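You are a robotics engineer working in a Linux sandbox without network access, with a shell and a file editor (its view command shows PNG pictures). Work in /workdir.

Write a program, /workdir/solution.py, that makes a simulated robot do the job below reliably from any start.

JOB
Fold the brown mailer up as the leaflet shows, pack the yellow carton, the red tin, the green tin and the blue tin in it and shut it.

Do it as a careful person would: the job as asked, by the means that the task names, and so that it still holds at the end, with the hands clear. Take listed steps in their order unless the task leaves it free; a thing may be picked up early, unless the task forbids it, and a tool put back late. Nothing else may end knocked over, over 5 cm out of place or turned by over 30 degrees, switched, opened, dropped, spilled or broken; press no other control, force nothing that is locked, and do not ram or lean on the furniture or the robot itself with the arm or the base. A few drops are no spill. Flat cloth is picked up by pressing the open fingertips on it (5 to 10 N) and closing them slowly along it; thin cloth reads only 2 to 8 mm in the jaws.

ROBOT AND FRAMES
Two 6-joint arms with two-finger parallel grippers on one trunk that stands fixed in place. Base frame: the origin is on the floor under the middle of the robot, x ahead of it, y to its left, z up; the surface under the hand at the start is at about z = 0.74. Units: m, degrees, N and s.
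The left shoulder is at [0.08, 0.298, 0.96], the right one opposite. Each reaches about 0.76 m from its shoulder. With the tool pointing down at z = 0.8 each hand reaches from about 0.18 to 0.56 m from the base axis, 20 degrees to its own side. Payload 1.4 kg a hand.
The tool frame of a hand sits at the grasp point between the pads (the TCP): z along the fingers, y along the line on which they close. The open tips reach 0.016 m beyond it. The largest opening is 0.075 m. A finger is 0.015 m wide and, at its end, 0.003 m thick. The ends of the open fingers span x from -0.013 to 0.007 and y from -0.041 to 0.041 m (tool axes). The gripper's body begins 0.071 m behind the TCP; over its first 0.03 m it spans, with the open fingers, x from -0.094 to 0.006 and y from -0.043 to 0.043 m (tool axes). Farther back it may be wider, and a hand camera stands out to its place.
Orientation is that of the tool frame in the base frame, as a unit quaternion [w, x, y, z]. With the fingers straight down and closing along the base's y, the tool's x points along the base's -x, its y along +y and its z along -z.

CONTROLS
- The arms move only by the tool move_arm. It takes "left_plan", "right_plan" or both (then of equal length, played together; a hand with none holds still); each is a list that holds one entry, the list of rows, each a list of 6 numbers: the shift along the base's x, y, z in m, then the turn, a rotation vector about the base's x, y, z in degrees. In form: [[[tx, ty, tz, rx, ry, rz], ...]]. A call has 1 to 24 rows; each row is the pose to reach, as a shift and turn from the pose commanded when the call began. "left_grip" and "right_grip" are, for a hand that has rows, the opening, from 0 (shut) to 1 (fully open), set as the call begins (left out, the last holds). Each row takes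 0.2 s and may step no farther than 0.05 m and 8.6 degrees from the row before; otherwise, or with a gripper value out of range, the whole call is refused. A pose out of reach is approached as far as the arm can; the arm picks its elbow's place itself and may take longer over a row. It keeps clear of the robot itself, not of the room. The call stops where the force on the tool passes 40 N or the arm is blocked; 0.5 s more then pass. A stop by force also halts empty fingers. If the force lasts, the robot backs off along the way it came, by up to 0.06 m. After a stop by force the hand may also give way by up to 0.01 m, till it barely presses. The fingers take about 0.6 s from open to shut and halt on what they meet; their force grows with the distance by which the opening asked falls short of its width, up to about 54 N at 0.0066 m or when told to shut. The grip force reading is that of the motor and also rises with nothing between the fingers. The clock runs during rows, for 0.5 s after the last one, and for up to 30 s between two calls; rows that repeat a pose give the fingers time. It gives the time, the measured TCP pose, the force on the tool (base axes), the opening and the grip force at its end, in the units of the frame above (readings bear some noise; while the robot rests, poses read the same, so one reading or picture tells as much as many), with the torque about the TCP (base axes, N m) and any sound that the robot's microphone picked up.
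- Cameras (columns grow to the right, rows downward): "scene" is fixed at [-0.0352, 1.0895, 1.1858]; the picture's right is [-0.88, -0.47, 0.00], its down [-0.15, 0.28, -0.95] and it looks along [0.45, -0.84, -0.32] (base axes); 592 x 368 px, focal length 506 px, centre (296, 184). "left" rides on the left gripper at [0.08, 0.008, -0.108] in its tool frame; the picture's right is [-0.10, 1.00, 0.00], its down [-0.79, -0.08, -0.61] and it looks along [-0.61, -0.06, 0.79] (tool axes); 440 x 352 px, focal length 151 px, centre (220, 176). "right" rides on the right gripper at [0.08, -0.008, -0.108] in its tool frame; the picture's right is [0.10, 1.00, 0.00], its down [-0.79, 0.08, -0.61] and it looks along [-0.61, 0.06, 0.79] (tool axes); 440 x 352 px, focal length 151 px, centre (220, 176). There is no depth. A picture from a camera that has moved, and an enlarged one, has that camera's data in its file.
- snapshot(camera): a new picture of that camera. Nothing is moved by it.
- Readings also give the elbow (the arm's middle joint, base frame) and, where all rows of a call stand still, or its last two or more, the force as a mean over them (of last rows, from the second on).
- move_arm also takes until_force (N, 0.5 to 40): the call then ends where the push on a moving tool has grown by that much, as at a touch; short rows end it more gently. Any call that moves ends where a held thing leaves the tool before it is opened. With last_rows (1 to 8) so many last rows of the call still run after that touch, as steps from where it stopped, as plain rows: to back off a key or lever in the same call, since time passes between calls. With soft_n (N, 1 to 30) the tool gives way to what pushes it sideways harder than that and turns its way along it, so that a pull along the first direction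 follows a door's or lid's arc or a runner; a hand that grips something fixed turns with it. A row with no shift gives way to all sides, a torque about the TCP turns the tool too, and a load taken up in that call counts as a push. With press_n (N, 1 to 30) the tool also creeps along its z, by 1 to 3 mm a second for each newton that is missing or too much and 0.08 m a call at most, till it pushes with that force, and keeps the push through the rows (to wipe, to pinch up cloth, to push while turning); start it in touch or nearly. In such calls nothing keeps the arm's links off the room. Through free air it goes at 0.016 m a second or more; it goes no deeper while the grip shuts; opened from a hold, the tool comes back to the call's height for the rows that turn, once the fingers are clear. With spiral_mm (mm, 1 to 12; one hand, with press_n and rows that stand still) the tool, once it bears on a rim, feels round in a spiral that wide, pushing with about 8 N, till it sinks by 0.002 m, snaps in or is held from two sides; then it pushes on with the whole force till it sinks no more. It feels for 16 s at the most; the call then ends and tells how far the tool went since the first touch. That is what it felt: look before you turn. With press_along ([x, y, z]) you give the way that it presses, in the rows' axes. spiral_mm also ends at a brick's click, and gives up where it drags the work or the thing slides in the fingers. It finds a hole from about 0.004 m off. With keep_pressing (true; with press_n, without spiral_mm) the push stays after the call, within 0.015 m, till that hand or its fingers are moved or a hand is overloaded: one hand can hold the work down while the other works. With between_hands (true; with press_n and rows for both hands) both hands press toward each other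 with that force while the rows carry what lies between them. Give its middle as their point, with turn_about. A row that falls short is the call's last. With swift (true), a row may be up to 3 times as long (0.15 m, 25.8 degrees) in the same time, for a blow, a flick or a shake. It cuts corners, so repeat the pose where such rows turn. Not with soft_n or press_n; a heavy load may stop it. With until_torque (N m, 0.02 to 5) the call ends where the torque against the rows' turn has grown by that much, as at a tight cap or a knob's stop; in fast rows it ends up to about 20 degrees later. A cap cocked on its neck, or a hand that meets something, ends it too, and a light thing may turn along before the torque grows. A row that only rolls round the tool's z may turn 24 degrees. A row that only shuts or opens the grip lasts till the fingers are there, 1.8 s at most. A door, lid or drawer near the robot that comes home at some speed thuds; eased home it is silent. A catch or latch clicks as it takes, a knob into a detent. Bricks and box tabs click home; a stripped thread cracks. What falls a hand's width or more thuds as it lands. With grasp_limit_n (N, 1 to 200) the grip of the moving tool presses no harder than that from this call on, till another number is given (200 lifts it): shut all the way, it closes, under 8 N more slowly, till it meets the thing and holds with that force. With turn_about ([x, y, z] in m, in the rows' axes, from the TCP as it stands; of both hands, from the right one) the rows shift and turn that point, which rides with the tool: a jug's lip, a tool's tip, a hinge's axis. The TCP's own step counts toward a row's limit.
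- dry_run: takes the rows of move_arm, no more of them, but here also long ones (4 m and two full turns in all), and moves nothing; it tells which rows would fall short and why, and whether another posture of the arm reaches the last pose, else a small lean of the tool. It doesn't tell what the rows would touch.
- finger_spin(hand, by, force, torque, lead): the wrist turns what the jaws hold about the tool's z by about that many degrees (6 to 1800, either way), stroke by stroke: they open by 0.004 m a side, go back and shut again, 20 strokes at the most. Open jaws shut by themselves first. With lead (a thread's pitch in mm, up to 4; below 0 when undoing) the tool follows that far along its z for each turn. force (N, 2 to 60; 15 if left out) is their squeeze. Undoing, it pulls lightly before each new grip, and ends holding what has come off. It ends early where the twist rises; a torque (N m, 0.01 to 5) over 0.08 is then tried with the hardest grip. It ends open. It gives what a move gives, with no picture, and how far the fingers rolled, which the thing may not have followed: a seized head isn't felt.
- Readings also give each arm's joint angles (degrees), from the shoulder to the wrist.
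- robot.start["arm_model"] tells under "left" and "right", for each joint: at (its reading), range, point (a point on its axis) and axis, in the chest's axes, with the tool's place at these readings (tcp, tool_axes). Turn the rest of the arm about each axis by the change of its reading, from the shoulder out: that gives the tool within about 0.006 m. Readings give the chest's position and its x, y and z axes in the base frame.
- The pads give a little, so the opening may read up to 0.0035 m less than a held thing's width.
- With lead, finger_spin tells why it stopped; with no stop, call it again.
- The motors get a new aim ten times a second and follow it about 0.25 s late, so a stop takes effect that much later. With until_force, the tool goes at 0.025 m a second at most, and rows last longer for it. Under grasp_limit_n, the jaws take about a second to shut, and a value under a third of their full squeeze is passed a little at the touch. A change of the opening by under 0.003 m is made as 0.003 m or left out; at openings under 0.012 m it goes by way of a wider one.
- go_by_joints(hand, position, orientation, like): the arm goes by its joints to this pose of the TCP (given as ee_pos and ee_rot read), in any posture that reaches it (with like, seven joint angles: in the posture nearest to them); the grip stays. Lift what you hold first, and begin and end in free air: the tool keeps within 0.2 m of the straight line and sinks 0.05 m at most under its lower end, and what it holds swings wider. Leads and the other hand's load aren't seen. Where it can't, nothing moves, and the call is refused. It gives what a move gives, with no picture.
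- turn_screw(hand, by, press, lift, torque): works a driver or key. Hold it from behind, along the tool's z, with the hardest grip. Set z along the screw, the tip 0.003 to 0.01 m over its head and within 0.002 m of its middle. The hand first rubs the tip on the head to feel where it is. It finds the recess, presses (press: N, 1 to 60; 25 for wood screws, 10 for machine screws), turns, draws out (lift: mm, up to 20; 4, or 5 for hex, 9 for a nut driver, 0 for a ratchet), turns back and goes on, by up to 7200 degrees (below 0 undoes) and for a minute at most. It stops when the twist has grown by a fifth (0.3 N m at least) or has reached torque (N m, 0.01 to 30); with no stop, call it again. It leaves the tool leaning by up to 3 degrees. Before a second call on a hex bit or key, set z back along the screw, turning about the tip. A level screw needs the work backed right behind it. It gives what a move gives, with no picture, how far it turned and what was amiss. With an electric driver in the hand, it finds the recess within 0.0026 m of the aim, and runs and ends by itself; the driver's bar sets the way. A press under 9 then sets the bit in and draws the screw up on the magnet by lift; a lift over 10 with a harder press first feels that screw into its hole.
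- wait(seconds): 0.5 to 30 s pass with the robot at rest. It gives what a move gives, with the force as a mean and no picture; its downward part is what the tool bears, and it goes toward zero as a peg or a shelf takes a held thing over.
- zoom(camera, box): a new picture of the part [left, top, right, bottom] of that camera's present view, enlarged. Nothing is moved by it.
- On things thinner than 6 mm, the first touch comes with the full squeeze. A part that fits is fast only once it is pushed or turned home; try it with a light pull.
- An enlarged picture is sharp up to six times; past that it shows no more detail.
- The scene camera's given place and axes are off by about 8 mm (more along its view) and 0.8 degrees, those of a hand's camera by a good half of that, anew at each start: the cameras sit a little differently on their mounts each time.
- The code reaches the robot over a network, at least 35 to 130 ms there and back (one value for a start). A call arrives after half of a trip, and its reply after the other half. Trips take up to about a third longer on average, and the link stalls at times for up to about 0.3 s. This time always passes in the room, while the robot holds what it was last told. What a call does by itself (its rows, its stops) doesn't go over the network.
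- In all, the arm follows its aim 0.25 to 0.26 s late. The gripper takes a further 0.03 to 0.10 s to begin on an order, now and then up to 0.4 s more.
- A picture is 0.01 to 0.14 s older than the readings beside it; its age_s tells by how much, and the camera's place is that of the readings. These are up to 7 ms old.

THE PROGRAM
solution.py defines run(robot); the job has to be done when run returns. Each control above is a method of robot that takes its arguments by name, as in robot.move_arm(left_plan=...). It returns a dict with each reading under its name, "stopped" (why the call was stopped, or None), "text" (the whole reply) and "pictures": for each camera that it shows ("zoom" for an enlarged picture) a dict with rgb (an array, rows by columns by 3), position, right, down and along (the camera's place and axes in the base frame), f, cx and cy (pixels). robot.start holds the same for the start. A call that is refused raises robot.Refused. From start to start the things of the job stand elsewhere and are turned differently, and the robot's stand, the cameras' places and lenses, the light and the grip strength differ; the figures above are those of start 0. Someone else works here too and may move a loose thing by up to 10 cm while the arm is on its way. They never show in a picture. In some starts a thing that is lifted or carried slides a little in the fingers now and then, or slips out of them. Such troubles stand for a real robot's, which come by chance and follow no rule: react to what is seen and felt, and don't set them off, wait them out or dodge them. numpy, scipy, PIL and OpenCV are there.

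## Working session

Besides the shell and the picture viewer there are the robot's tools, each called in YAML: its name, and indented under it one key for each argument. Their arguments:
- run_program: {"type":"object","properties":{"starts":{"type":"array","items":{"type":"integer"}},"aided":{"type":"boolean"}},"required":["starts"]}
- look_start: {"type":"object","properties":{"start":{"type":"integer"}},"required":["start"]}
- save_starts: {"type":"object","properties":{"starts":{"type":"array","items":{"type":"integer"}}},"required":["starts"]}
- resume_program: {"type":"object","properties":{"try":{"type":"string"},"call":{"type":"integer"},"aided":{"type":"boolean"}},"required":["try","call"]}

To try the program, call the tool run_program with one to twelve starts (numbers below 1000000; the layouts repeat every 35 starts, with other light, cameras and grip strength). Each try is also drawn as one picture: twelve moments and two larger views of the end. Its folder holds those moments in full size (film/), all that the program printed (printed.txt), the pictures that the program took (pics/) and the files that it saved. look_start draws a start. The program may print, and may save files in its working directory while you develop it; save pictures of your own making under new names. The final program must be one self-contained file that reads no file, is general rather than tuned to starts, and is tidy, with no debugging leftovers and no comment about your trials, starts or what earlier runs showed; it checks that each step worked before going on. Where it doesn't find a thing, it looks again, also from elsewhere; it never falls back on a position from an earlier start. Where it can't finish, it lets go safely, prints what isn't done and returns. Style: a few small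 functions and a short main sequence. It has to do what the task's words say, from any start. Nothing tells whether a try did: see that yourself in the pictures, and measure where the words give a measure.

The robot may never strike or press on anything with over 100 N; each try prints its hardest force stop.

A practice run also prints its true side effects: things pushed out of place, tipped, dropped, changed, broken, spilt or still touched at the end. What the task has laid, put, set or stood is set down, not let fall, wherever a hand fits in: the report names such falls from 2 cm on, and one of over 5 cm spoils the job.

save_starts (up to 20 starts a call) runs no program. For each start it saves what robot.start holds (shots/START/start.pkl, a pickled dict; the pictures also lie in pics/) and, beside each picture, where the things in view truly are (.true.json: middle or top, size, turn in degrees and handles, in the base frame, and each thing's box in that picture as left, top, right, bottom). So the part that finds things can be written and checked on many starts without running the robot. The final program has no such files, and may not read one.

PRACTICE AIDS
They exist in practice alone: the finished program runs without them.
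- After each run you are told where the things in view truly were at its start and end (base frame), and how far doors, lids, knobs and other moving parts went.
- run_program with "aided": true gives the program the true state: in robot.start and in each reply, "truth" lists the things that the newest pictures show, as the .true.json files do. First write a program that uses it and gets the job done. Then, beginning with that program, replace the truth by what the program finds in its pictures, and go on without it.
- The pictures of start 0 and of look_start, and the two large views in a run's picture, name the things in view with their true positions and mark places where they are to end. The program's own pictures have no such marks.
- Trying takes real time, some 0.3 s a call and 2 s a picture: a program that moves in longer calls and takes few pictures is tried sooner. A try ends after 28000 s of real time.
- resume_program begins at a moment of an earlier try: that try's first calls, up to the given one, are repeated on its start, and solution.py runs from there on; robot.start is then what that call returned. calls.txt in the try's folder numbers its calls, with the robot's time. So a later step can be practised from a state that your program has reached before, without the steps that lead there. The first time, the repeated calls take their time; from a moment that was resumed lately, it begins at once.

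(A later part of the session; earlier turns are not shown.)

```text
truly, at the end (base frame, m): brown mailer left wall top middle [0.421, 0.05, 0.806], turned to 91.3 degrees (shut 90.0, open 0.0); brown mailer right wall top middle [0.297, -0.107, 0.806], turned to 91.9 degrees (shut 90.0, open 0.0); brown mailer left lid wing middle [0.416, 0.044, 0.78], turned to 90.2 degrees (shut 90.0, open 0.0); brown mailer left outer wall middle [0.423, 0.053, 0.774], turned to 89.6 degrees (shut 90.0, open 0.0); brown mailer left inner wall middle [0.419, 0.047, 0.774], turned to 88.1 degrees (shut 90.0, open 0.0); brown mailer right lid wing middle [0.303, -0.1, 0.78], turned to 92.1 degrees (shut 90.0, open 0.0); brown mailer right outer wall middle [0.295, -0.11, 0.774], turned to 89.6 degrees (shut 90.0, open 0.0); brown mailer right inner wall middle [0.3, -0.104, 0.774], turned to 87.4 degrees (shut 90.0, open 0.0); brown mailer back wall middle [0.409, -0.068, 0.774], turned to 91.2 degrees (shut 90.0, open 0.0); brown mailer lid middle [0.359, -0.029, 0.804], turned to 90.9 degrees (shut 90.0, open 0.0); brown mailer front wall middle [0.309, 0.011, 0.774], turned to 89.2 degrees (shut 90.0, open 0.0); leaflet middle [0.745, 0.349, 0.873], turned -80.0 degrees
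truly, parts that move: brown mailer left front ear turns from 90 (shut) to 0 (open) degrees: -0 at the start, -43.7 to 151.8 on the way, 89.6 at the end; brown mailer left outer wall turns from 90 (shut) to 0 (open) degrees: 0 at the start, -0.2 to 90.9 on the way, 89.6 at the end; brown mailer left wall top turns from 90 (shut) to 0 (open) degrees: 0 at the start, -0.4 to 94.7 on the way, 91.3 at the end; brown mailer front wall turns from 90 (shut) to 0 (open) degrees: 0 at the start, 0 to 150.7 on the way, 89.2 at the end; brown mailer left inner wall turns from 90 (shut) to 0 (open) degrees: 0 at the start, 0 to 109.6 on the way, 88.1 at the end; brown mailer right front ear turns from 90 (shut) to 0 (open) degrees: -0 at the start, -23.1 to 147.7 on the way, 89.6 at the end; brown mailer left back ear turns from 90 (shut) to 0 (open) degrees: 0 at the start, -35.7 to 154.4 on the way, 89.6 at the end; brown mailer right outer wall turns from 90 (shut) to 0 (open) degrees: 0 at the start, -0.2 to 90.4 on the way, 89.6 at the end
!!! NOT DONE pry up the right wing 262
!!! NOT DONE pry up the front 313
STOP 806 stopped in row 3 (left hand): the held thing left the tool; the commanded pose is
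!!! NOT DONE fold the tuck 1150
end 1344 real 1858 cpu 179

start 42: the program ran to its end; ended at 2772 s after 1593 calls; force stops 2, the hardest at 40 N; side effects: none; picture: runs/096_start42/film.png
truly, at the start (base frame, m): brown mailer middle [0.283, -0.076, 0.741], turned -122.0 degrees; yellow carton middle [0.206, -0.376, 0.751], turned 113.0 degrees; brown mailer inside top [0.287, -0.078, 0.743], turned -122.0 degrees; red tin middle [0.274, 0.206, 0.75], turned -175.0 degrees; green tin middle [0.417, 0.22, 0.75], turned -131.0 degrees; blue tin middle [0.289, -0.523, 0.75], turned 92.0 degrees; brown mailer left front ear middle [0.27, 0.084, 0.741], turned to -0.0 degrees (shut 90.0, open 0.0); brown mailer right back ear middle [0.296, -0.235, 0.741], turned to 0.0 degrees (shut 90.0, open 0.0); brown mailer left outer wall middle [0.355, 0.04, 0.741], turned to 0.0 degrees (shut 90.0, open 0.0); brown mailer left wall top middle [0.374, 0.07, 0.741], turned to 0.0 degrees (shut 90.0, open 0.0); brown mailer right wall top middle [0.193, -0.222, 0.741], turned to 0.0 degrees (shut 90.0, open 0.0); brown mailer right inner wall middle [0.174, -0.252, 0.741], turned to 0.0 degrees (shut 90.0, open 0.0); brown mailer front wall middle [0.202, -0.025, 0.741], turned to 0.0 degrees (shut 90.0, open 0.0); brown mailer right outer wall middle [0.212, -0.191, 0.741], turned to 0.0 degrees (shut 90.0, open 0.0); brown mailer right lid wing middle [0.385, -0.276, 0.741], turned to 0.0 degrees (shut 90.0, open 0.0); brown mailer left inner wall middle [0.393, 0.1, 0.741], turned to 0.0 degrees (shut 90.0, open 0.0)
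truly, at the end (base frame, m): brown mailer middle [0.356, -0.036, 0.741], turned -131.0 degrees; brown mailer right wall top middle [0.291, -0.112, 0.806], turned to 91.9 degrees (shut 90.0, open 0.0); brown mailer left wall top middle [0.422, 0.04, 0.807], turned to 82.3 degrees (shut 90.0, open 0.0); brown mailer right lid wing middle [0.297, -0.105, 0.78], turned to 91.1 degrees (shut 90.0, open 0.0); brown mailer right outer wall middle [0.289, -0.114, 0.774], turned to 89.6 degrees (shut 90.0, open 0.0); brown mailer right inner wall middle [0.294, -0.109, 0.774], turned to 87.4 degrees (shut 90.0, open 0.0); brown mailer left lid wing middle [0.416, 0.033, 0.78], turned to 91.9 degrees (shut 90.0, open 0.0); brown mailer left inner wall middle [0.419, 0.037, 0.775], turned to 97.0 degrees (shut 90.0, open 0.0); brown mailer left outer wall middle [0.424, 0.043, 0.774], turned to 89.6 degrees (shut 90.0, open 0.0); brown mailer lid middle [0.357, -0.036, 0.804], turned to 90.9 degrees (shut 90.0, open 0.0); brown mailer back wall middle [0.405, -0.077, 0.774], turned to 91.2 degrees (shut 90.0, open 0.0); brown mailer front wall middle [0.308, 0.006, 0.774], turned to 89.2 degrees (shut 90.0, open 0.0); brown mailer tuck flap middle [0.31, 0.004, 0.773], turned to 88.7 degrees (shut 90.0, open 0.0); leaflet middle [0.62, 0.265, 0.873], turned -95.0 degrees
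truly, parts that move: brown mailer left front ear turns from 90 (shut) to 0 (open) degrees: -0 at the start, -44.2 to 151.3 on the way, 89.6 at the end; brown mailer right back ear turns from 90 (shut) to 0 (open) degrees: 0 at the start, -40.6 to 154.6 on the way, 89.6 at the end; brown mailer left outer wall turns from 90 (shut) to 0 (open) degrees: 0 at the start, -0.3 to 91.1 on the way, 89.6 at the end; brown mailer left wall top turns from 90 (shut) to 0 (open) degrees: 0 at the start, -4 to 86.4 on the way, 82.3 at the end; brown mailer right wall top turns from 90 (shut) to 0 (open) degrees: 0 at the start, -0.5 to 99.3 on the way, 91.9 at the end; brown mailer right inner wall turns from 90 (shut) to 0 (open) degrees: 0 at the start, -0.1 to 110.6 on the way, 87.4 at the end; brown mailer front wall turns from 90 (shut) to 0 (open) degrees: 0 at the start, 0 to 150.8 on the way, 89.2 at the end; brown mailer right outer wall turns from 90 (shut) to 0 (open) degrees: 0 at the start, -0.2 to 90.5 on the way, 89.6 at the end
STOP 299 stopped in row 1 (right hand): the force on the tool passed its limit at 40 N (th
!!! withdraw right Failed('a hand bumped into something')
!!! NOT DONE pry up the front 306
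STOP 319 stopped in row 1 (right hand): the force on the tool passed its limit at 40 N (th
!!! withdraw right Failed('a hand bumped into something')
!!! NOT DONE pry up the front 326
!!! withdraw right Failed('the right hand finds no free way')
!!! NOT DONE turn in the right front ear 709
end 1593 real 2297 cpu 424

start 71: the program ran to its end; ended at 2345 s after 1322 calls; force stops 0; side effects: none; picture: runs/096_start71/film.png
truly, at the start (base frame, m): brown mailer middle [0.426, 0.153, 0.741], turned -103.0 degrees; yellow carton middle [0.611, -0.138, 0.751], turned -60.0 degrees; brown mailer inside top [0.43, 0.152, 0.743], turned -103.0 degrees; red tin middle [0.585, 0.323, 0.75], turned -95.0 degrees; green tin middle [0.581, 0.423, 0.75], turned -136.0 degrees; blue tin middle [0.497, -0.311, 0.75], turned -94.0 degrees; brown mailer front wall middle [0.332, 0.176, 0.741], turned to 0.0 degrees (shut 90.0, open 0.0); brown mailer left front ear middle [0.363, 0.3, 0.741], turned to -0.0 degrees (shut 90.0, open 0.0); brown mailer left outer wall middle [0.457, 0.286, 0.741], turned to 0.0 degrees (shut 90.0, open 0.0); brown mailer right front ear middle [0.303, 0.05, 0.741], turned to -0.0 degrees (shut 90.0, open 0.0); brown mailer left wall top middle [0.465, 0.32, 0.741], turned to 0.0 degrees (shut 90.0, open 0.0); brown mailer right outer wall middle [0.394, 0.021, 0.741], turned to 0.0 degrees (shut 90.0, open 0.0); brown mailer back wall middle [0.52, 0.131, 0.741], turned to -0.0 degrees (shut 90.0, open 0.0); brown mailer left inner wall middle [0.474, 0.355, 0.741], turned to 0.0 degrees (shut 90.0, open 0.0); brown mailer left back ear middle [0.548, 0.256, 0.741], turned to 0.0 degrees (shut 90.0, open 0.0); brown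 mailer right wall top middle [0.386, -0.014, 0.741], turned to 0.0 degrees (shut 90.0, open 0.0)
truly, at the end (base frame, m): brown mailer middle [0.36, -0.023, 0.741], turned -129.0 degrees; brown mailer left wall top middle [0.423, 0.054, 0.806], turned to 90.7 degrees (shut 90.0, open 0.0); brown mailer left lid wing middle [0.417, 0.046, 0.78], turned to 94.6 degrees (shut 90.0, open 0.0); brown mailer right wall top middle [0.297, -0.101, 0.806], turned to 92.3 degrees (shut 90.0, open 0.0); brown mailer left outer wall middle [0.425, 0.057, 0.774], turned to 89.6 degrees (shut 90.0, open 0.0); brown mailer left inner wall middle [0.421, 0.051, 0.774], turned to 88.6 degrees (shut 90.0, open 0.0); brown mailer lid middle [0.36, -0.024, 0.804], turned to 90.9 degrees (shut 90.0, open 0.0); brown mailer right outer wall middle [0.295, -0.104, 0.774], turned to 89.6 degrees (shut 90.0, open 0.0); brown mailer right lid wing middle [0.303, -0.095, 0.78], turned to 91.2 degrees (shut 90.0, open 0.0); brown mailer right inner wall middle [0.3, -0.098, 0.774], turned to 87.0 degrees (shut 90.0, open 0.0); brown mailer front wall middle [0.31, 0.017, 0.774], turned to 89.2 degrees (shut 90.0, open 0.0); brown mailer tuck flap middle [0.313, 0.015, 0.773], turned to 88.7 degrees (shut 90.0, open 0.0); brown mailer back wall middle [0.409, -0.063, 0.774], turned to 91.2 degrees (shut 90.0, open 0.0)
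truly, parts that move: brown mailer front wall turns from 90 (shut) to 0 (open) degrees: 0 at the start, 0 to 151.6 on the way, 89.2 at the end; brown mailer left front ear turns from 90 (shut) to 0 (open) degrees: -0 at the start, -47.1 to 149.2 on the way, 89.6 at the end; brown mailer left outer wall turns from 90 (shut) to 0 (open) degrees: 0 at the start, -0.2 to 90.4 on the way, 89.6 at the end; brown mailer right front ear turns from 90 (shut) to 0 (open) degrees: -0 at the start, -25.2 to 150.4 on the way, 89.6 at the end; brown mailer left wall top turns from 90 (shut) to 0 (open) degrees: 0 at the start, -0.3 to 95.4 on the way, 90.7 at the end; brown mailer right outer wall turns from 90 (shut) to 0 (open) degrees: 0 at the start, -0.2 to 90.4 on the way, 89.6 at the end; brown mailer back wall turns from 90 (shut) to 0 (open) degrees: -0 at the start, -0.3 to 149.7 on the way, 91.2 at the end; brown mailer left inner wall turns from 90 (shut) to 0 (open) degrees: 0 at the start, -0.1 to 109.7 on the way, 88.6 at the end
!!! NOT DONE pry up the front 262
STOP 724 stopped in row 3 (left hand): the held thing left the tool; the commanded pose is
!!! NOT DONE fold the left wing 1160
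end 1322 real 1842 cpu 182

start 105: the program ran to its end; ended at 1194 s after 695 calls; force stops 0; side effects: none; picture: runs/096_start105/film.png
truly, at the start (base frame, m): brown mailer middle [0.394, 0.09, 0.741], turned -101.0 degrees; yellow carton middle [0.201, -0.098, 0.751], turned 2.0 degrees; brown mailer inside top [0.398, 0.089, 0.743], turned -101.0 degrees; red tin middle [0.266, 0.393, 0.75], turned 20.0 degrees; green tin middle [0.445, 0.396, 0.75], turned -23.0 degrees; blue tin middle [0.204, -0.244, 0.75], turned 75.0 degrees; brown mailer right front ear middle [0.277, -0.018, 0.741], turned to -0.0 degrees (shut 90.0, open 0.0); brown mailer right outer wall middle [0.369, -0.044, 0.741], turned to 0.0 degrees (shut 90.0, open 0.0); brown mailer right wall top middle [0.362, -0.079, 0.741], turned to 0.0 degrees (shut 90.0, open 0.0); brown mailer right inner wall middle [0.355, -0.113, 0.741], turned to 0.0 degrees (shut 90.0, open 0.0); brown mailer front wall middle [0.3, 0.108, 0.741], turned to 0.0 degrees (shut 90.0, open 0.0); brown mailer left front ear middle [0.325, 0.234, 0.741], turned to -0.0 degrees (shut 90.0, open 0.0); brown mailer right back ear middle [0.464, -0.054, 0.741], turned to 0.0 degrees (shut 90.0, open 0.0); brown mailer left outer wall middle [0.42, 0.224, 0.741], turned to 0.0 degrees (shut 90.0, open 0.0); brown mailer left wall top middle [0.427, 0.259, 0.741], turned to 0.0 degrees (shut 90.0, open 0.0); brown mailer left inner wall middle [0.434, 0.293, 0.741], turned to 0.0 degrees (shut 90.0, open 0.0)
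truly, at the end (base frame, m): brown mailer middle [0.394, 0.09, 0.741], turned -101.0 degrees; yellow carton middle [0.172, -0.009, 0.751], turned -8.0 degrees; brown mailer inside top [0.398, 0.089, 0.743], turned -101.0 degrees; red tin middle [0.266, 0.393, 0.75], turned 20.0 degrees; green tin middle [0.445, 0.396, 0.75], turned -23.0 degrees; blue tin middle [0.335, -0.519, 0.75], turned 106.0 degrees; brown mailer left front ear middle [0.325, 0.234, 0.741], turned to -0.0 degrees (shut 90.0, open 0.0); brown mailer left inner wall middle [0.434, 0.293, 0.741], turned to 0.0 degrees (shut 90.0, open 0.0); brown mailer left wall top middle [0.427, 0.259, 0.741], turned to 0.0 degrees (shut 90.0, open 0.0); brown mailer left outer wall middle [0.42, 0.224, 0.741], turned to 0.0 degrees (shut 90.0, open 0.0); brown mailer front wall middle [0.3, 0.108, 0.741], turned to 0.0 degrees (shut 90.0, open 0.0); brown mailer left back ear middle [0.512, 0.198, 0.741], turned to 0.0 degrees (shut 90.0, open 0.0); brown mailer right inner wall middle [0.355, -0.113, 0.741], turned to 0.0 degrees (shut 90.0, open 0.0); brown mailer back wall middle [0.489, 0.072, 0.741], turned to -0.0 degrees (shut 90.0, open 0.0); brown mailer right wall top middle [0.362, -0.079, 0.741], turned to 0.0 degrees (shut 90.0, open 0.0); brown mailer right front ear middle [0.277, -0.018, 0.741], turned to -0.0 degrees (shut 90.0, open 0.0)
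truly, parts that move: brown mailer right front ear turns from 90 (shut) to 0 (open) degrees: -0 at the start, -0 to -0 on the way, -0 at the end; brown mailer right outer wall turns from 90 (shut) to 0 (open) degrees: 0 at the start, 0 to 0 on the way, 0 at the end; brown mailer right wall top turns from 90 (shut) to 0 (open) degrees: 0 at the start, 0 to 0 on the way, 0 at the end; brown mailer right inner wall turns from 90 (shut) to 0 (open) degrees: 0 at the start, 0 to 0 on the way, 0 at the end; brown mailer front wall turns from 90 (shut) to 0 (open) degrees: 0 at the start, 0 to 0 on the way, 0 at the end; brown mailer left front ear turns from 90 (shut) to 0 (open) degrees: -0 at the start, -0 to -0 on the way, -0 at the end; brown mailer right back ear turns from 90 (shut) to 0 (open) degrees: 0 at the start, 0 to 0 on the way, 0 at the end; brown mailer left outer wall turns from 90 (shut) to 0 (open) degrees: 0 at the start, 0 to 0 on the way, 0 at the end
!!! back_off 516 Failed('the yellow carton is nowhere to be seen')
!!! back_off 547 Failed('the yellow carton is nowhere to be seen')
!!! back_off 585 Failed('the yellow carton is nowhere to be seen')
!!! back_off 615 Failed('the yellow carton is nowhere to be seen')
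!!! back_off 656 Failed('the yellow carton is nowhere to be seen')
!!! back_off 688 Failed('the yellow carton is nowhere to be seen')
Stopped, as the hands did not manage to pry up the right wing. Not done: folding the maile
!!! back_off 693 Failed('the hands did not manage to pry up the right wing')
end 695 real 796 cpu 100

start 155: the program ran to its end; ended at 2418 s after 1333 calls; force stops 0; side effects: none; picture: runs/096_start155/film.png
truly, at the start (base frame, m): brown mailer middle [0.416, -0.066, 0.741], turned -83.0 degrees; yellow carton middle [0.643, -0.285, 0.751], turned -2.0 degrees; brown mailer inside top [0.42, -0.066, 0.743], turned -83.0 degrees; red tin middle [0.432, 0.281, 0.75], turned 92.0 degrees; green tin middle [0.532, 0.264, 0.75], turned -117.0 degrees; blue tin middle [0.344, -0.382, 0.75], turned 31.0 degrees; brown mailer left front ear middle [0.306, 0.05, 0.741], turned to -0.0 degrees (shut 90.0, open 0.0); brown mailer right front ear middle [0.337, -0.206, 0.741], turned to -0.0 degrees (shut 90.0, open 0.0); brown mailer right wall top middle [0.436, -0.237, 0.741], turned to 0.0 degrees (shut 90.0, open 0.0); brown mailer right inner wall middle [0.441, -0.272, 0.741], turned to 0.0 degrees (shut 90.0, open 0.0); brown mailer left wall top middle [0.395, 0.104, 0.741], turned to 0.0 degrees (shut 90.0, open 0.0); brown mailer right outer wall middle [0.432, -0.201, 0.741], turned to 0.0 degrees (shut 90.0, open 0.0); brown mailer left inner wall middle [0.391, 0.139, 0.741], turned to 0.0 degrees (shut 90.0, open 0.0); brown mailer left outer wall middle [0.399, 0.069, 0.741], turned to 0.0 degrees (shut 90.0, open 0.0); brown mailer right back ear middle [0.526, -0.183, 0.741], turned to 0.0 degrees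 (shut 90.0, open 0.0); brown mailer front wall middle [0.32, -0.078, 0.741], turned to 0.0 degrees (shut 90.0, open 0.0)
truly, at the end (base frame, m): brown mailer middle [0.354, -0.026, 0.741], turned -130.0 degrees; brown mailer left wall top middle [0.419, 0.05, 0.806], turned to 90.8 degrees (shut 90.0, open 0.0); brown mailer right wall top middle [0.288, -0.102, 0.806], turned to 91.5 degrees (shut 90.0, open 0.0); brown mailer left front ear middle [0.391, 0.073, 0.773], turned to 89.6 degrees (shut 90.0, open 0.0); brown mailer left lid wing middle [0.412, 0.042, 0.78], turned to 94.6 degrees (shut 90.0, open 0.0); brown mailer left outer wall middle [0.421, 0.053, 0.774], turned to 89.6 degrees (shut 90.0, open 0.0); brown mailer left inner wall middle [0.416, 0.047, 0.774], turned to 88.5 degrees (shut 90.0, open 0.0); brown mailer lid middle [0.354, -0.026, 0.804], turned to 90.9 degrees (shut 90.0, open 0.0); brown mailer right lid wing middle [0.294, -0.096, 0.78], turned to 89.7 degrees (shut 90.0, open 0.0); brown mailer right outer wall middle [0.286, -0.105, 0.774], turned to 89.6 degrees (shut 90.0, open 0.0); brown mailer right inner wall middle [0.291, -0.099, 0.774], turned to 87.9 degrees (shut 90.0, open 0.0); brown mailer front wall middle [0.304, 0.016, 0.774], turned to 89.2 degrees (shut 90.0, open 0.0); brown mailer tuck flap middle [0.307, 0.014, 0.773], turned to 88.7 degrees (shut 90.0, open 0.0); brown mailer back wall middle [0.402, -0.067, 0.774], turned to 91.2 degrees (shut 90.0, open 0.0)
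truly, parts that move: brown mailer left front ear turns from 90 (shut) to 0 (open) degrees: -0 at the start, -41 to 147.8 on the way, 89.6 at the end; brown mailer right front ear turns from 90 (shut) to 0 (open) degrees: -0 at the start, -21.4 to 153.4 on the way, 89.6 at the end; brown mailer right wall top turns from 90 (shut) to 0 (open) degrees: 0 at the start, -0.2 to 99.1 on the way, 91.5 at the end; brown mailer right inner wall turns from 90 (shut) to 0 (open) degrees: 0 at the start, -0.1 to 107.4 on the way, 87.9 at the end; brown mailer left wall top turns from 90 (shut) to 0 (open) degrees: 0 at the start, -0.5 to 93.8 on the way, 90.8 at the end; brown mailer right outer wall turns from 90 (shut) to 0 (open) degrees: 0 at the start, -0.2 to 90.4 on the way, 89.6 at the end; brown mailer left inner wall turns from 90 (shut) to 0 (open) degrees: 0 at the start, 0 to 106.7 on the way, 88.5 at the end; brown mailer left outer wall turns from 90 (shut) to 0 (open) degrees: 0 at the start, -0.2 to 91.3 on the way, 89.6 at the end
!!! NOT DONE pry up the front 241
!!! NOT DONE fold the left wing 1165
end 1333 real 1857 cpu 178

start 145: the program ran to its end; ended at 2266 s after 1336 calls; force stops 1, the hardest at 40 N; side effects: none; picture: runs/096_start145/film.png
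truly, at the start (base frame, m): brown mailer middle [0.333, -0.05, 0.741], turned -90.0 degrees; yellow carton middle [0.304, -0.343, 0.751], turned 176.0 degrees; brown mailer inside top [0.337, -0.05, 0.743], turned -90.0 degrees; red tin middle [0.274, 0.276, 0.75], turned 125.0 degrees; green tin middle [0.427, 0.25, 0.75], turned 134.0 degrees; blue tin middle [0.425, -0.421, 0.75], turned -58.0 degrees; brown mailer right wall top middle [0.332, -0.222, 0.741], turned to 0.0 degrees (shut 90.0, open 0.0); brown mailer right inner wall middle [0.332, -0.257, 0.741], turned to 0.0 degrees (shut 90.0, open 0.0); brown mailer right outer wall middle [0.332, -0.186, 0.741], turned to 0.0 degrees (shut 90.0, open 0.0); brown mailer left front ear middle [0.239, 0.079, 0.741], turned to -0.0 degrees (shut 90.0, open 0.0); brown mailer right front ear middle [0.237, -0.178, 0.741], turned to -0.0 degrees (shut 90.0, open 0.0); brown mailer left outer wall middle [0.334, 0.086, 0.741], turned to 0.0 degrees (shut 90.0, open 0.0); brown mailer left wall top middle [0.335, 0.122, 0.741], turned to 0.0 degrees (shut 90.0, open 0.0); brown mailer right back ear middle [0.427, -0.18, 0.741], turned to 0.0 degrees (shut 90.0, open 0.0); brown mailer left inner wall middle [0.335, 0.157, 0.741], turned to 0.0 degrees (shut 90.0, open 0.0); brown mailer front wall middle [0.237, -0.049, 0.741], turned to 0.0 degrees (shut 90.0, open 0.0)
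truly, at the end (base frame, m): brown mailer middle [0.35, -0.032, 0.741], turned -131.0 degrees; brown mailer left wall top middle [0.416, 0.044, 0.806], turned to 91.8 degrees (shut 90.0, open 0.0); brown mailer right wall top middle [0.284, -0.107, 0.806], turned to 92.4 degrees (shut 90.0, open 0.0); brown mailer left front ear middle [0.389, 0.067, 0.773], turned to 89.6 degrees (shut 90.0, open 0.0); brown mailer left lid wing middle [0.409, 0.036, 0.78], turned to 94.2 degrees (shut 90.0, open 0.0); brown mailer right lid wing middle [0.29, -0.1, 0.78], turned to 93.6 degrees (shut 90.0, open 0.0); brown mailer left outer wall middle [0.418, 0.046, 0.774], turned to 89.6 degrees (shut 90.0, open 0.0); brown mailer left inner wall middle [0.413, 0.041, 0.774], turned to 87.6 degrees (shut 90.0, open 0.0); brown mailer right outer wall middle [0.282, -0.109, 0.774], turned to 89.6 degrees (shut 90.0, open 0.0); brown mailer right inner wall middle [0.286, -0.104, 0.774], turned to 87.0 degrees (shut 90.0, open 0.0); brown mailer lid middle [0.35, -0.032, 0.804], turned to 90.9 degrees (shut 90.0, open 0.0); brown mailer front wall middle [0.301, 0.011, 0.774], turned to 89.2 degrees (shut 90.0, open 0.0); brown mailer tuck flap middle [0.304, 0.009, 0.773], turned to 88.7 degrees (shut 90.0, open 0.0); brown mailer back wall middle [0.397, -0.073, 0.774], turned to 91.2 degrees (shut 90.0, open 0.0); leaflet middle [0.635, 0.377, 0.873], turned -91.0 degrees
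truly, parts that move: brown mailer right wall top turns from 90 (shut) to 0 (open) degrees: 0 at the start, -0.1 to 99.5 on the way, 92.4 at the end; brown mailer right inner wall turns from 90 (shut) to 0 (open) degrees: 0 at the start, -0.1 to 105.1 on the way, 87 at the end; brown mailer right outer wall turns from 90 (shut) to 0 (open) degrees: 0 at the start, -0.2 to 90.4 on the way, 89.6 at the end; brown mailer left front ear turns from 90 (shut) to 0 (open) degrees: -0 at the start, -36.8 to 148.9 on the way, 89.6 at the end; brown mailer right front ear turns from 90 (shut) to 0 (open) degrees: -0 at the start, -36.8 to 149 on the way, 89.6 at the end; brown mailer left outer wall turns from 90 (shut) to 0 (open) degrees: 0 at the start, -0.2 to 90.4 on the way, 89.6 at the end; brown mailer left wall top turns from 90 (shut) to 0 (open) degrees: 0 at the start, -2.6 to 97.6 on the way, 91.8 at the end; brown mailer right back ear turns from 90 (shut) to 0 (open) degrees: 0 at the start, -27.8 to 154.8 on the way, 89.6 at the end
STOP 249 stopped in row 1 (right hand): the force on the tool passed its limit at 40 N (th
!!! withdraw right Failed('a hand bumped into something')
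!!! NOT DONE pry up the front 256
end 1336 real 1812 cpu 175

start 7: the program ran to its end; ended at 2191 s after 1198 calls; force stops 0; side effects: none; picture: runs/096_start7/film.png
truly, at the start (base frame, m): brown mailer middle [0.283, -0.076, 0.741], turned -122.0 degrees; yellow carton middle [0.206, -0.376, 0.751], turned 113.0 degrees; brown mailer inside top [0.287, -0.078, 0.743], turned -122.0 degrees; red tin middle [0.274, 0.206, 0.75], turned -175.0 degrees; green tin middle [0.417, 0.22, 0.75], turned -131.0 degrees; blue tin middle [0.289, -0.523, 0.75], turned 92.0 degrees; brown mailer left front ear middle [0.27, 0.084, 0.741], turned to -0.0 degrees (shut 90.0, open 0.0); brown mailer left outer wall middle [0.355, 0.04, 0.741], turned to 0.0 degrees (shut 90.0, open 0.0); brown mailer front wall middle [0.202, -0.025, 0.741], turned to 0.0 degrees (shut 90.0, open 0.0); brown mailer left wall top middle [0.374, 0.07, 0.741], turned to 0.0 degrees (shut 90.0, open 0.0); brown mailer right back ear middle [0.296, -0.235, 0.741], turned to 0.0 degrees (shut 90.0, open 0.0); brown mailer left inner wall middle [0.393, 0.1, 0.741], turned to 0.0 degrees (shut 90.0, open 0.0); brown mailer left back ear middle [0.432, -0.017, 0.741], turned to 0.0 degrees (shut 90.0, open 0.0); brown mailer right lid wing middle [0.385, -0.276, 0.741], turned to 0.0 degrees (shut 90.0, open 0.0); brown mailer back wall middle [0.365, -0.127, 0.741], turned to -0.0 degrees (shut 90.0, open 0.0); brown mailer right outer wall middle [0.212, -0.191, 0.741], turned to 0.0 degrees (shut 90.0, open 0.0)
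truly, at the end (base frame, m): brown mailer middle [0.359, -0.032, 0.741], turned -132.0 degrees; brown mailer left wall top middle [0.425, 0.043, 0.806], turned to 92.3 degrees (shut 90.0, open 0.0); brown mailer right wall top middle [0.292, -0.107, 0.806], turned to 92.6 degrees (shut 90.0, open 0.0); brown mailer left lid wing middle [0.419, 0.035, 0.78], turned to 93.4 degrees (shut 90.0, open 0.0); brown mailer left outer wall middle [0.427, 0.045, 0.774], turned to 89.6 degrees (shut 90.0, open 0.0); brown mailer left inner wall middle [0.423, 0.04, 0.774], turned to 87.0 degrees (shut 90.0, open 0.0); brown mailer right outer wall middle [0.29, -0.11, 0.774], turned to 89.6 degrees (shut 90.0, open 0.0); brown mailer right lid wing middle [0.298, -0.101, 0.78], turned to 91.4 degrees (shut 90.0, open 0.0); brown mailer right inner wall middle [0.295, -0.104, 0.774], turned to 86.7 degrees (shut 90.0, open 0.0); brown mailer lid middle [0.359, -0.032, 0.804], turned to 90.9 degrees (shut 90.0, open 0.0); leaflet middle [0.62, 0.265, 0.873], turned -95.0 degrees; brown mailer back wall middle [0.406, -0.074, 0.774], turned to 91.2 degrees (shut 90.0, open 0.0); brown mailer front wall middle [0.31, 0.01, 0.774], turned to 89.2 degrees (shut 90.0, open 0.0); brown mailer tuck flap middle [0.313, 0.008, 0.773], turned to 88.7 degrees (shut 90.0, open 0.0)
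truly, parts that move: brown mailer left front ear turns from 90 (shut) to 0 (open) degrees: -0 at the start, -54.1 to 150.8 on the way, 89.6 at the end; brown mailer left outer wall turns from 90 (shut) to 0 (open) degrees: 0 at the start, -0.2 to 90.4 on the way, 89.6 at the end; brown mailer front wall turns from 90 (shut) to 0 (open) degrees: 0 at the start, 0 to 153.6 on the way, 89.2 at the end; brown mailer left wall top turns from 90 (shut) to 0 (open) degrees: 0 at the start, -2.6 to 98.3 on the way, 92.3 at the end; brown mailer right back ear turns from 90 (shut) to 0 (open) degrees: 0 at the start, -32.9 to 152.9 on the way, 89.6 at the end; brown mailer left inner wall turns from 90 (shut) to 0 (open) degrees: 0 at the start, -0.2 to 104.6 on the way, 87 at the end; brown mailer left back ear turns from 90 (shut) to 0 (open) degrees: 0 at the start, -32.9 to 152.7 on the way, 89.6 at the end; brown mailer right lid wing turns from 90 (shut) to 0 (open) degrees: 0 at the start, -23.6 to 155 on the way, 91.4 at the end
end 1198 real 1777 cpu 195
```

```bash
cd /workdir; grep -A50 'fold the tuck' runs/096_start19/notes.txt | cut -c1-170 | grep -v 'approach<take\|take<do' | head -42; for d in runs/096_*; do echo "$d: $(grep -A12 'crimp the tuck' $d/notes.txt | grep 'inspect' | head -1 | grep -o ' tuck=[0-9()-]*\| lid=[0-9()-]*' | tr '\n' ' ') shuts: $(grep '== .* shut the lid' $d/notes.txt | cut -d'(' -f1 | tr '\n' ' '| cut -c1-60)"; done
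```

```text
== 1026 fold the tuck left 12/3  (real 1376, waited 960)
   [1061] inspect<do [370.7 -71.1  -0.8] err [3.7 0.9 0.2] n904 s0.003 lid=-1(-2) tuck=62(61) LW=-0(0) LI=90(86) RW=-2(-2)
== 1061 crimp the tuck left 10  (real 1428, waited 1010)
   [1066] approach<squeeze_flap [371.  -71.6  -1.2] err [ 4.   0.4 -0.2] n511 s0.003 LI=90(86)
   [1088] inspect<do [364.7 -70.6   1. ] err [2.7 2.4 0. ] n936 s0.003 lid=0(0) tuck=85(83) LW=0(0) LI=90(86) RW=-1(-2)
== 1088 fold the left wing left 9/3  (real 1456, waited 1034)
   [1125] inspect<do [357.3 -66.1   2.8] err [ 2.3  1.9 -0.2] n970 s0.005 LW=16(14) LI=90(86) RW=-1(-2)
   !!! NOT DONE fold the left wing 1125
== 1125 crimp the tuck left 12  (real 1512, waited 1085)
   [1130] approach<squeeze_flap [357.2 -66.2   2.9] err [ 2.2  1.8 -0.1] n478 s0.004 LI=90(86)
   [1152] inspect<do [349.2 -66.6   5.2] err [4.2 2.4 0.2] n859 s0.004 lid=1(1) tuck=92(87) LW=16(14) LI=90(86) RW=-0(-2)
== 1152 fold the left wing left 6/2  (real 1542, waited 1112)
   poor fit 0.306 [349.9  60.7 -16.9] front=90 back=90 lid=5 tuck=93 LFE=90 LBE=90 LW=21 LO=90 LT=90 LI=90 RFE=90 RBE=90 RW=-26 RO=90 RT=90 RI=90
   [1192] inspect<do [352.3 -68.5   4.8] err [ -82.7 -112.5   16.8] n0 s0.306 lid=1(8) tuck=93(56) LW=93(22) LI=90(86) RW=-2
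   [1197] inspect<do [402.5  67.   17.7] err [1.5 2.  0.7] n909 s0.006 lid=4(3) tuck=57(56) LW=20(22) LI=90(86) RW=-3
   !!! NOT DONE fold the left wing 1197
== 1197 bring [360. -70.   0.]  (real 1618, waited 1182)
   [1212] take<pull [403.7  67.3  17.9] err [ 1.7  1.3 -0.1] n544 s0.003 RI=90(86)
   [1220] inspect<bring [362.1 -66.7   0.7] err [2.1 2.3 0.7] n913 s0.007 tuck=60(56) LI=90(86)
== 1220 crimp the tuck left 12  (real 1643, waited 1204)
   [1225] approach<squeeze_flap [363.1 -68.1   0.2] err [3.1 0.9 0.2] n472 s0.004 tuck=60(56) LI=90(86)
   [1248] inspect<do [356.3 -65.2   2.9] err [ 3.3  2.8 -0.1] n855 s0.006 lid=1(2) tuck=90(86) LW=21(22) RW=-3(-3)
== 1248 fold the left wing left 6/-0  (real 1674, waited 1232)
   [1288] inspect<do [360.2 -68.4   1.7] err [3.2 1.6 0.7] n1013 s0.004 LW=89(93) RW=-3(-3)
== 1288 fold the right wing right 12/5  (real 1729, waited 1284)
   [1334] inspect<do [362.8 -64.4   3.1] err [1.8 1.6 0.1] n914 s0.006 LW=92(93) RW=89(90)
== 1334 bring [360. -30. -40.]  (real 1780, waited 1332)
   [1347] take<pull [362.8 -61.7   2.8] err [1.8 4.3 0.8] n429 s0.004 
   [1355] inspect<bring [361.2 -30.9 -40. ] err [ 2.2  2.1 -0. ] n905 s0.003 
== 1355 shut the lid right 10  (real 1800, waited 1350)
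   [1360] approach<shut_lid [360.8 -30.1 -39.9] err [1.8 2.9 0.1] n572 s0.003 
   [1380] inspect<do [354.5 -25.6 -40.4] err [2.5 1.4 0.6] n948 s0.003 lid=77(75) tuck=83(101) LW=91(93) RW=88(90)
   !!! NOT DONE shut the lid 1380
== 1380 shut the lid left 12  (real 1840, waited 1388)
   [1385] approach<shut_lid [354.1 -24.8 -40.4] err [2.1 2.2 0.6] n701 s0.003 tuck=94(101)
   [1398] inspect<do [354.3 -24.6 -40.3] err [2.3 2.4 0.7] n917 s0.003 lid=76 tuck=92(101) LW=91(93) RW=88(90)
   !!! NOT DONE shut the lid 1398
== 1398 shut the lid left 12  (real 1871, waited 1417)
   [1403] approach<shut_lid [354.6 -25.  -40.4] err [2.6 2.  0.6] n686 s0.003 tuck=95(101)
runs/096_start105:  shuts: 
runs/096_start13:  lid=3(3)  tuck=86(83)  shuts: == 1386 shut the lid right 10   
runs/096_start145:  lid=3  tuck=88(86)  shuts: == 1309 shut the lid right 10   
runs/096_start155:  lid=2(2)  tuck=86(84)  shuts: == 1307 shut the lid right 10   
runs/096_start16:  lid=4(3)  tuck=78(78)  shuts: == 1448 shut the lid right 10   
runs/096_start19:  lid=0(0)  tuck=85(83)  shuts: == 1355 shut the lid right 10   == 1380 shut the lid left 12
runs/096_start36:  lid=1(2)  tuck=89(86)  shuts: == 1285 shut the lid right 10   
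runs/096_start39:  lid=2(2)  tuck=81(82)  shuts: == 1333 shut the lid right 10   
runs/096_start41:  lid=-0(0)  tuck=83(82)  shuts: == 1319 shut the lid right 10   
runs/096_start42:  lid=6  tuck=79  shuts: == 1567 shut the lid right 10   
runs/096_start7:  lid=-1(-0)  tuck=86(86)  shuts: == 1171 shut the lid right 10   
runs/096_start71:  lid=4  tuck=81  shuts: == 1297 shut the lid right 10   
```

```bash
cd /workdir && for s in 16 39 71 155; do echo $s; grep -A3 '== .* fold the left wing' runs/096_start$s/notes.txt | grep '==\|inspect' | cut -c1-140; done; awk '$1>=1100 && $1<=1122' runs/096_start19/trace.txt | cut -c1-150; echo; awk '$1>=1153 && $1<=1190' runs/096_start19/trace.txt | cut -c1-165
```

```text
16
== 1303 fold the left wing left 6/3  (real 1694, waited 1221)
   [1345] inspect<do [367.  -74.7   0.2] err [-9.  -8.7 -0.8] n993 s0.005 LW=76(93) RW=-4(-1)
39
== 1071 fold the left wing left 9/3  (real 1754, waited 1059)
   [1112] inspect<do [350.6 -67.7   4.8] err [10.6 -3.7 -0.2] n1044 s0.003 LW=20(17) RW=-1(-1)
== 1138 fold the left wing left 4/3  (real 1841, waited 1141)
   [1179] inspect<do [329.5 -66.5   9.7] err [10.5 -5.5 -0.3] n885 s0.004 LW=24(21) RW=1(-1)
== 1228 fold the left wing left 7/-2  (real 1948, waited 1238)
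   [1268] inspect<do [347.7 -70.2   1.3] err [10.7 -4.2 -0.7] n977 s0.003 LW=92(95) RW=-2(-1)
71
== 1113 fold the left wing left 9/3  (real 1571, waited 1090)
   [1160] inspect<do [365.4 -68.6   0.7] err [-2.6 -2.6  0.7] n1196 s0.008 LW=20(16) RW=-1(-2)
== 1187 fold the left wing left 8/2  (real 1667, waited 1179)
   [1227] inspect<do [356.  -67.6   3.4] err [-2.  -1.6  0.4] n1144 s0.007 LW=91(95) RW=-1(-2)
155
== 1120 fold the left wing left 9/3  (real 1580, waited 1100)
   [1165] inspect<do [354.9 -65.7   3.2] err [ 9.9 -5.7  0.2] n935 s0.006 tuck=72(68) LW=25(21) RW=1(-1)
== 1194 fold the left wing left 7/3  (real 1679, waited 1192)
   [1238] inspect<do [345.1 -67.2   4.7] err [10.1 -6.2 -0.3] n939 s0.003 LW=93(95) RW=-1(-1)
1102 l n34 tip[104.4 149.2 118.6] miss[-0.1  1.4 -1. ] F[-9.1 -0.5  3.4] gap 49.5 lead[0. 0. 0. 0. 0. 0.] travel<approach<squeeze_flap
1103 l n4 tip[103.2 127.5 109.9] miss[-0.   0.9 -0.3] F[0.3 0.4 0.9] gap 49.5 lead[0. 0. 0. 0. 0. 0.] approach<squeeze_flap<do
1104 l n4 tip[ 91.4 123.4 103.8] miss[-0.9  1.5 -3. ] F[ 5.   1.6 -1.8] gap 49.5 lead[0. 0. 0. 0. 0. 0.] shove<squeeze_flap<do
1105 l n5 tip[ 75.8 118.6 106.8] miss[ 2.4 -0.3 -0.1] F[ 6.3  1.9 -2.6] gap 49.5 lead[ 0.1 -0.  -0.3  0.1 -0.6  0.1] shove<squeeze_flap<do
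1106 l n5 tip[ 60.5 108.6 107.2] miss[2.1 1.7 0.3] F[ 8.7  5.3 -2.9] gap 49.5 lead[ 0.1 -0.4  0.5 -0.1 -0.8  0.2] shove<squeeze_flap<do
1107 l n6 tip[ 56.6  89.4 111.6] miss[5.4 3.5 4.3] F[11.  11.1 -0.2] gap 49.2 lead[ 0.4  0.2 -0.4  1.9 -0.7 -0.8] shove<squeeze_flap<do
1108 l n4 tip[ 56.6  79.5 110.5] miss[7.4 5.2 3.3] F[11.7 13.2  1.9] gap 40.9 lead[ 0.4  0.   0.   0.7  0.2 -0.2] shove<squeeze_flap<do
1109 l n3 tip[ 53.4  65.2 110.5] miss[ 3.9 -0.2  3.4] F[4.8 4.  1.8] gap 31.4 lead[ 0.4  0.   0.1  0.5  0.2 -0.1] shove<squeeze_flap<do
1110 l n3 tip[ 52.7  58.6 108.8] miss[-0.1 -0.6  1.8] F[-1.   2.9  3.5] gap 24.1 lead[ 0.4  0.   0.4  0.9  0.5 -0. ] shove<squeeze_flap<do
1111 l n2 tip[ 54.5  55.9 106.8] miss[-1.1 -0.5 -0.2] F[-3.   1.2  3.5] gap 19.1 lead[ 0.4  0.3  0.1  1.3  0.6 -0.3] shove<squeeze_flap<do
1112 l n2 tip[ 54.7  56.1 107. ] miss[-0.8 -0.3 -0. ] F[1.7 1.6 1. ] gap 19.1 lead[ 0.3  0.3 -0.1  1.7  1.  -0.4] shove<squeeze_flap<do
1114 l n1 tip[ 54.5  57.  106.8] miss[ 1.7 -2.1 -0.2] F[ 4.7 -2.4 -1.1] gap 23.8 lead[ 0.2  0.3 -0.4  1.9  1.2 -0.7] squeeze_flap<do<attempt
1115 l n1 tip[ 52.1  62.6 106. ] miss[ 2.8 -2.9 -0.9] F[ 6.9 -2.2 -0.1] gap 31.4 lead[ 0.2  0.3 -0.4  1.9  1.2 -0.7] squeeze_flap<do<attempt
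1116 l n2 tip[ 52.2  71.5 106.2] miss[ 3.4 -3.  -0.7] F[ 5.9 -4.8  0. ] gap 40.9 lead[ 0.2  0.3 -0.4  1.9  1.2 -0.7] squeeze_flap<do<attempt
1117 l n2 tip[ 54.   83.3 107.5] miss[ 2.8 -2.8  0.6] F[ 2.7 -3.1  0.3] gap 49.8 lead[ 0.2  0.3 -0.4  1.9  1.2 -0.7] squeeze_flap<do<attempt
1118 l n4 tip[ 64.3 118.4 125.8] miss[0.6 0.3 1.1] F[ 0.6 -0.5  0.8] gap 50.2 lead[0. 0. 0. 0. 0. 0.] let_go<squeeze_flap<do
1119 r n4 tip[-73.7 -33.9  43.8] miss[0.8 0.6 0.7] F[ 3.3  0.  -1.6] gap 29.4 lead[0. 0. 0. 0. 0. 0.] let_go<leave<do
1120 r n6 tip[-73.6 -35.6 116.9] miss[ 1.  -1.  -1.2] F[ 0.   0.5 -2.3] gap 29.4 lead[0. 0. 0. 0. 0. 0.] let_go<leave<do
1121 l n14 tip[ 27.7 235.5 156.6] miss[ 1.6 -1.5 -2. ] F[-0.4  0.3 -1.8] gap 50.2 lead[0. 0. 0. 0. 0. 0.] travel<look_at<inspect
1122 r n11 tip[ -64.  -141.   245.4] miss[0.7 0.9 0.7] F[1.7 0.  2.7] gap 29.4 lead[0. 0. 0. 0. 0. 0.] travel<look_at<inspect

1153 l n15 tip[-44.3 380.  223.3] miss[-0.  -1.3 -0.7] F[ 4.8 -1.3  2. ] gap 67.3 lead[0. 0. 0. 0. 0. 0.] travel<park<do
1154 r n17 tip[-64.5 -50.7 133.7] miss[ 0.  -0.7  1.6] F[0.2 0.4 1.7] gap 25.4 lead[0. 0. 0. 0. 0. 0.] travel<approach<take
1158 r n4 tip[-64.8 -51.8 111. ] miss[-0.1 -1.7  0.9] F[-0.4  1.8  1.7] gap 25.4 lead[0. 0. 0. 0. 0. 0.] approach<take<do
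1159 r n2 tip[-65.2 -50.4 109.8] miss[-0.7 -0.4 -0.3] F[-1.2  0.6  1.2] gap 25.4 lead[ 0.1  0.3  0.1 -0.5 -0.3 -0.2] settle<approach<take
1160 r n10 tip[-64.2 -49.2  41. ] miss[ 0.2  0.9 -0.1] F[ 0.1 -0.1  2.5] gap 25.4 lead[ 0.1  0.3  0.1 -0.5 -0.3 -0.2] take<do<attempt
1161 r n5 tip[-65.9 -49.6  39.9] miss[-1.4  0.3 -1.2] F[1.5 0.  0.8] gap 2.3 lead[ 0.1  0.3  0.1 -0.5 -0.3 -0.2] take<do<attempt
1162 r n2 tip[-66.9 -50.7  38.8] miss[-2.3 -0.8 -2.3] F[ 0.2  0.3 10.2] gap 2.3 lead[ 0.1  0.3  0.1 -0.5 -0.3 -0.2] take<do<attempt
1167 l n32 tip[ 92.9 145.5 127.4] miss[ 0.6  0.4 -0.8] F[-1.3  0.2  0.9] gap 50.5 lead[0. 0. 0. 0. 0. 0.] travel<approach<squeeze_flap
1168 l n4 tip[ 92.1 127.7 111.3] miss[ 0.1  0.3 -1.3] F[-0.9  0.2  1.1] gap 50.5 lead[0. 0. 0. 0. 0. 0.] approach<squeeze_flap<do
1169 l n2 tip[ 93.  127.4 112.6] miss[ 1.1  0.2 -0.1] F[-5.4  0.   1.3] gap 50.5 lead[-0.   0.1 -0.4  0.6 -0.3 -0.2] settle<approach<squeeze_flap
1170 l n2 tip[ 91.7 127.3 111.8] miss[-0.2  0.  -0.9] F[1.1 0.5 0.1] gap 50.5 lead[ 0.  -0.1 -0.   0.4 -0.3 -0.2] settle<approach<squeeze_flap
1171 l n4 tip[ 80.1 121.8 105.8] miss[-1.2  0.2 -1.2] F[ 5.1  0.5 -1.3] gap 50.5 lead[ 0.  -0.1 -0.   0.4 -0.3 -0.2] shove<squeeze_flap<do
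1172 l n5 tip[ 69.1 115.6 106.3] miss[ 2.4  0.2 -0.3] F[ 5.3  1.4 -1. ] gap 50.2 lead[ 0.1 -0.2 -0.2  0.3 -0.2  0. ] shove<squeeze_flap<do
1173 l n5 tip[ 58.4 107.1 105.6] miss[ 2.3  3.1 -0.7] F[2.4 5.2 0.2] gap 50.2 lead[ 0.1 -0.4  0.2  0.6 -0.4 -0. ] shove<squeeze_flap<do
1174 l n5 tip[ 58.9  90.7 104.8] miss[ 7.7  5.1 -1.4] F[ 8.2 14.2  3.2] gap 50.2 lead[ 0.4 -0.1  0.1  0.7 -1.   0.4] shove<squeeze_flap<do
1175 l n4 tip[60.9 84.4 97.9] miss[11.2 10.2 -7.8] F[ 6.3 16.9  3.4] gap 41.6 lead[ 0.4  0.1  0.   0.7 -1.   0.1] shove<squeeze_flap<do
1176 l n3 tip[57.3 74.7 99.8] miss[ 7.3  9.3 -6.1] F[ 1.4 16.8  5.1] gap 31.4 lead[ 0.4  0.1  0.   0.5 -1.5  0.2] shove<squeeze_flap<do
1177 l n3 tip[58.3 71.  99.4] miss[ 4.9 11.7 -6.7] F[-0.6 20.1  5.9] gap 24.1 lead[ 0.4  0.1 -0.   0.2 -1.6  0.1] shove<squeeze_flap<do
1178 l n2 tip[59.3 68.2 99.4] miss[ 3.  11.6 -6.8] F[-0.2 21.   5.9] gap 19.1 lead[ 0.4  0.1 -0.  -0.3 -1.2  0.2] shove<squeeze_flap<do
1179 l n2 tip[59.5 68.  99.3] miss[ 3.3 11.4 -6.9] F[-0.2 20.8  7.3] gap 19.1 lead[ 0.4  0.2 -0.2 -0.3 -1.3  0.1] shove<squeeze_flap<do
1181 l n1 tip[ 61.9  66.  100.2] miss[ 8.6  7.2 -5.9] F[ 8.9 13.5  5.7] gap 23.8 lead[ 0.4  0.2 -0.2 -0.4 -1.4  0.1] squeeze_flap<do<attempt
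1182 l n1 tip[ 64.8  66.7 100.9] miss[15.1  2.1 -5.1] F[9.8 7.1 1.2] gap 31.4 lead[ 0.4  0.2 -0.2 -0.4 -1.4  0.1] squeeze_flap<do<attempt
1183 l n2 tip[ 63.   72.1 101.2] miss[14.1 -1.4 -4.8] F[ 8.2  0.3 -1.5] gap 40.9 lead[ 0.4  0.2 -0.2 -0.4 -1.4  0.1] squeeze_flap<do<attempt
1184 l n2 tip[ 59.1  83.1 101.6] miss[ 8.4 -2.4 -4.5] F[ 4.4 -3.2 -3.5] gap 49.8 lead[ 0.4  0.2 -0.2 -0.4 -1.4  0.1] squeeze_flap<do<attempt
1185 l n4 tip[ 66.6 105.4 128. ] miss[ 1.4 -4.5 -2.6] F[ 0.2 -8.5 -7. ] gap 49.8 lead[0. 0. 0. 0. 0. 0.] let_go<squeeze_flap<do
1186 r n4 tip[-57.7 -41.   43.3] miss[-1.  -1.3 -0.5] F[-2.4  0.1  1. ] gap 29.4 lead[0. 0. 0. 0. 0. 0.] let_go<leave<do
1187 r n6 tip[-58.9 -40.4 115.4] miss[-2.1 -0.9 -3.3] F[ 0.2 -0.3 -4.4] gap 29.4 lead[0. 0. 0. 0. 0. 0.] let_go<leave<do
1188 l n18 tip[ 72.3 229.3 187.2] miss[ 1.9 -0.9 -1.2] F[ 0.4 -0.6 -2.4] gap 50.2 lead[0. 0. 0. 0. 0. 0.] travel<look_at<inspect
1189 r n16 tip[ -25.5 -229.4  235.3] miss[ 0.5 -0.4  0.8] F[-3.3  1.8 -1.7] gap 29.4 lead[0. 0. 0. 0. 0. 0.] travel<look_at<inspect
```

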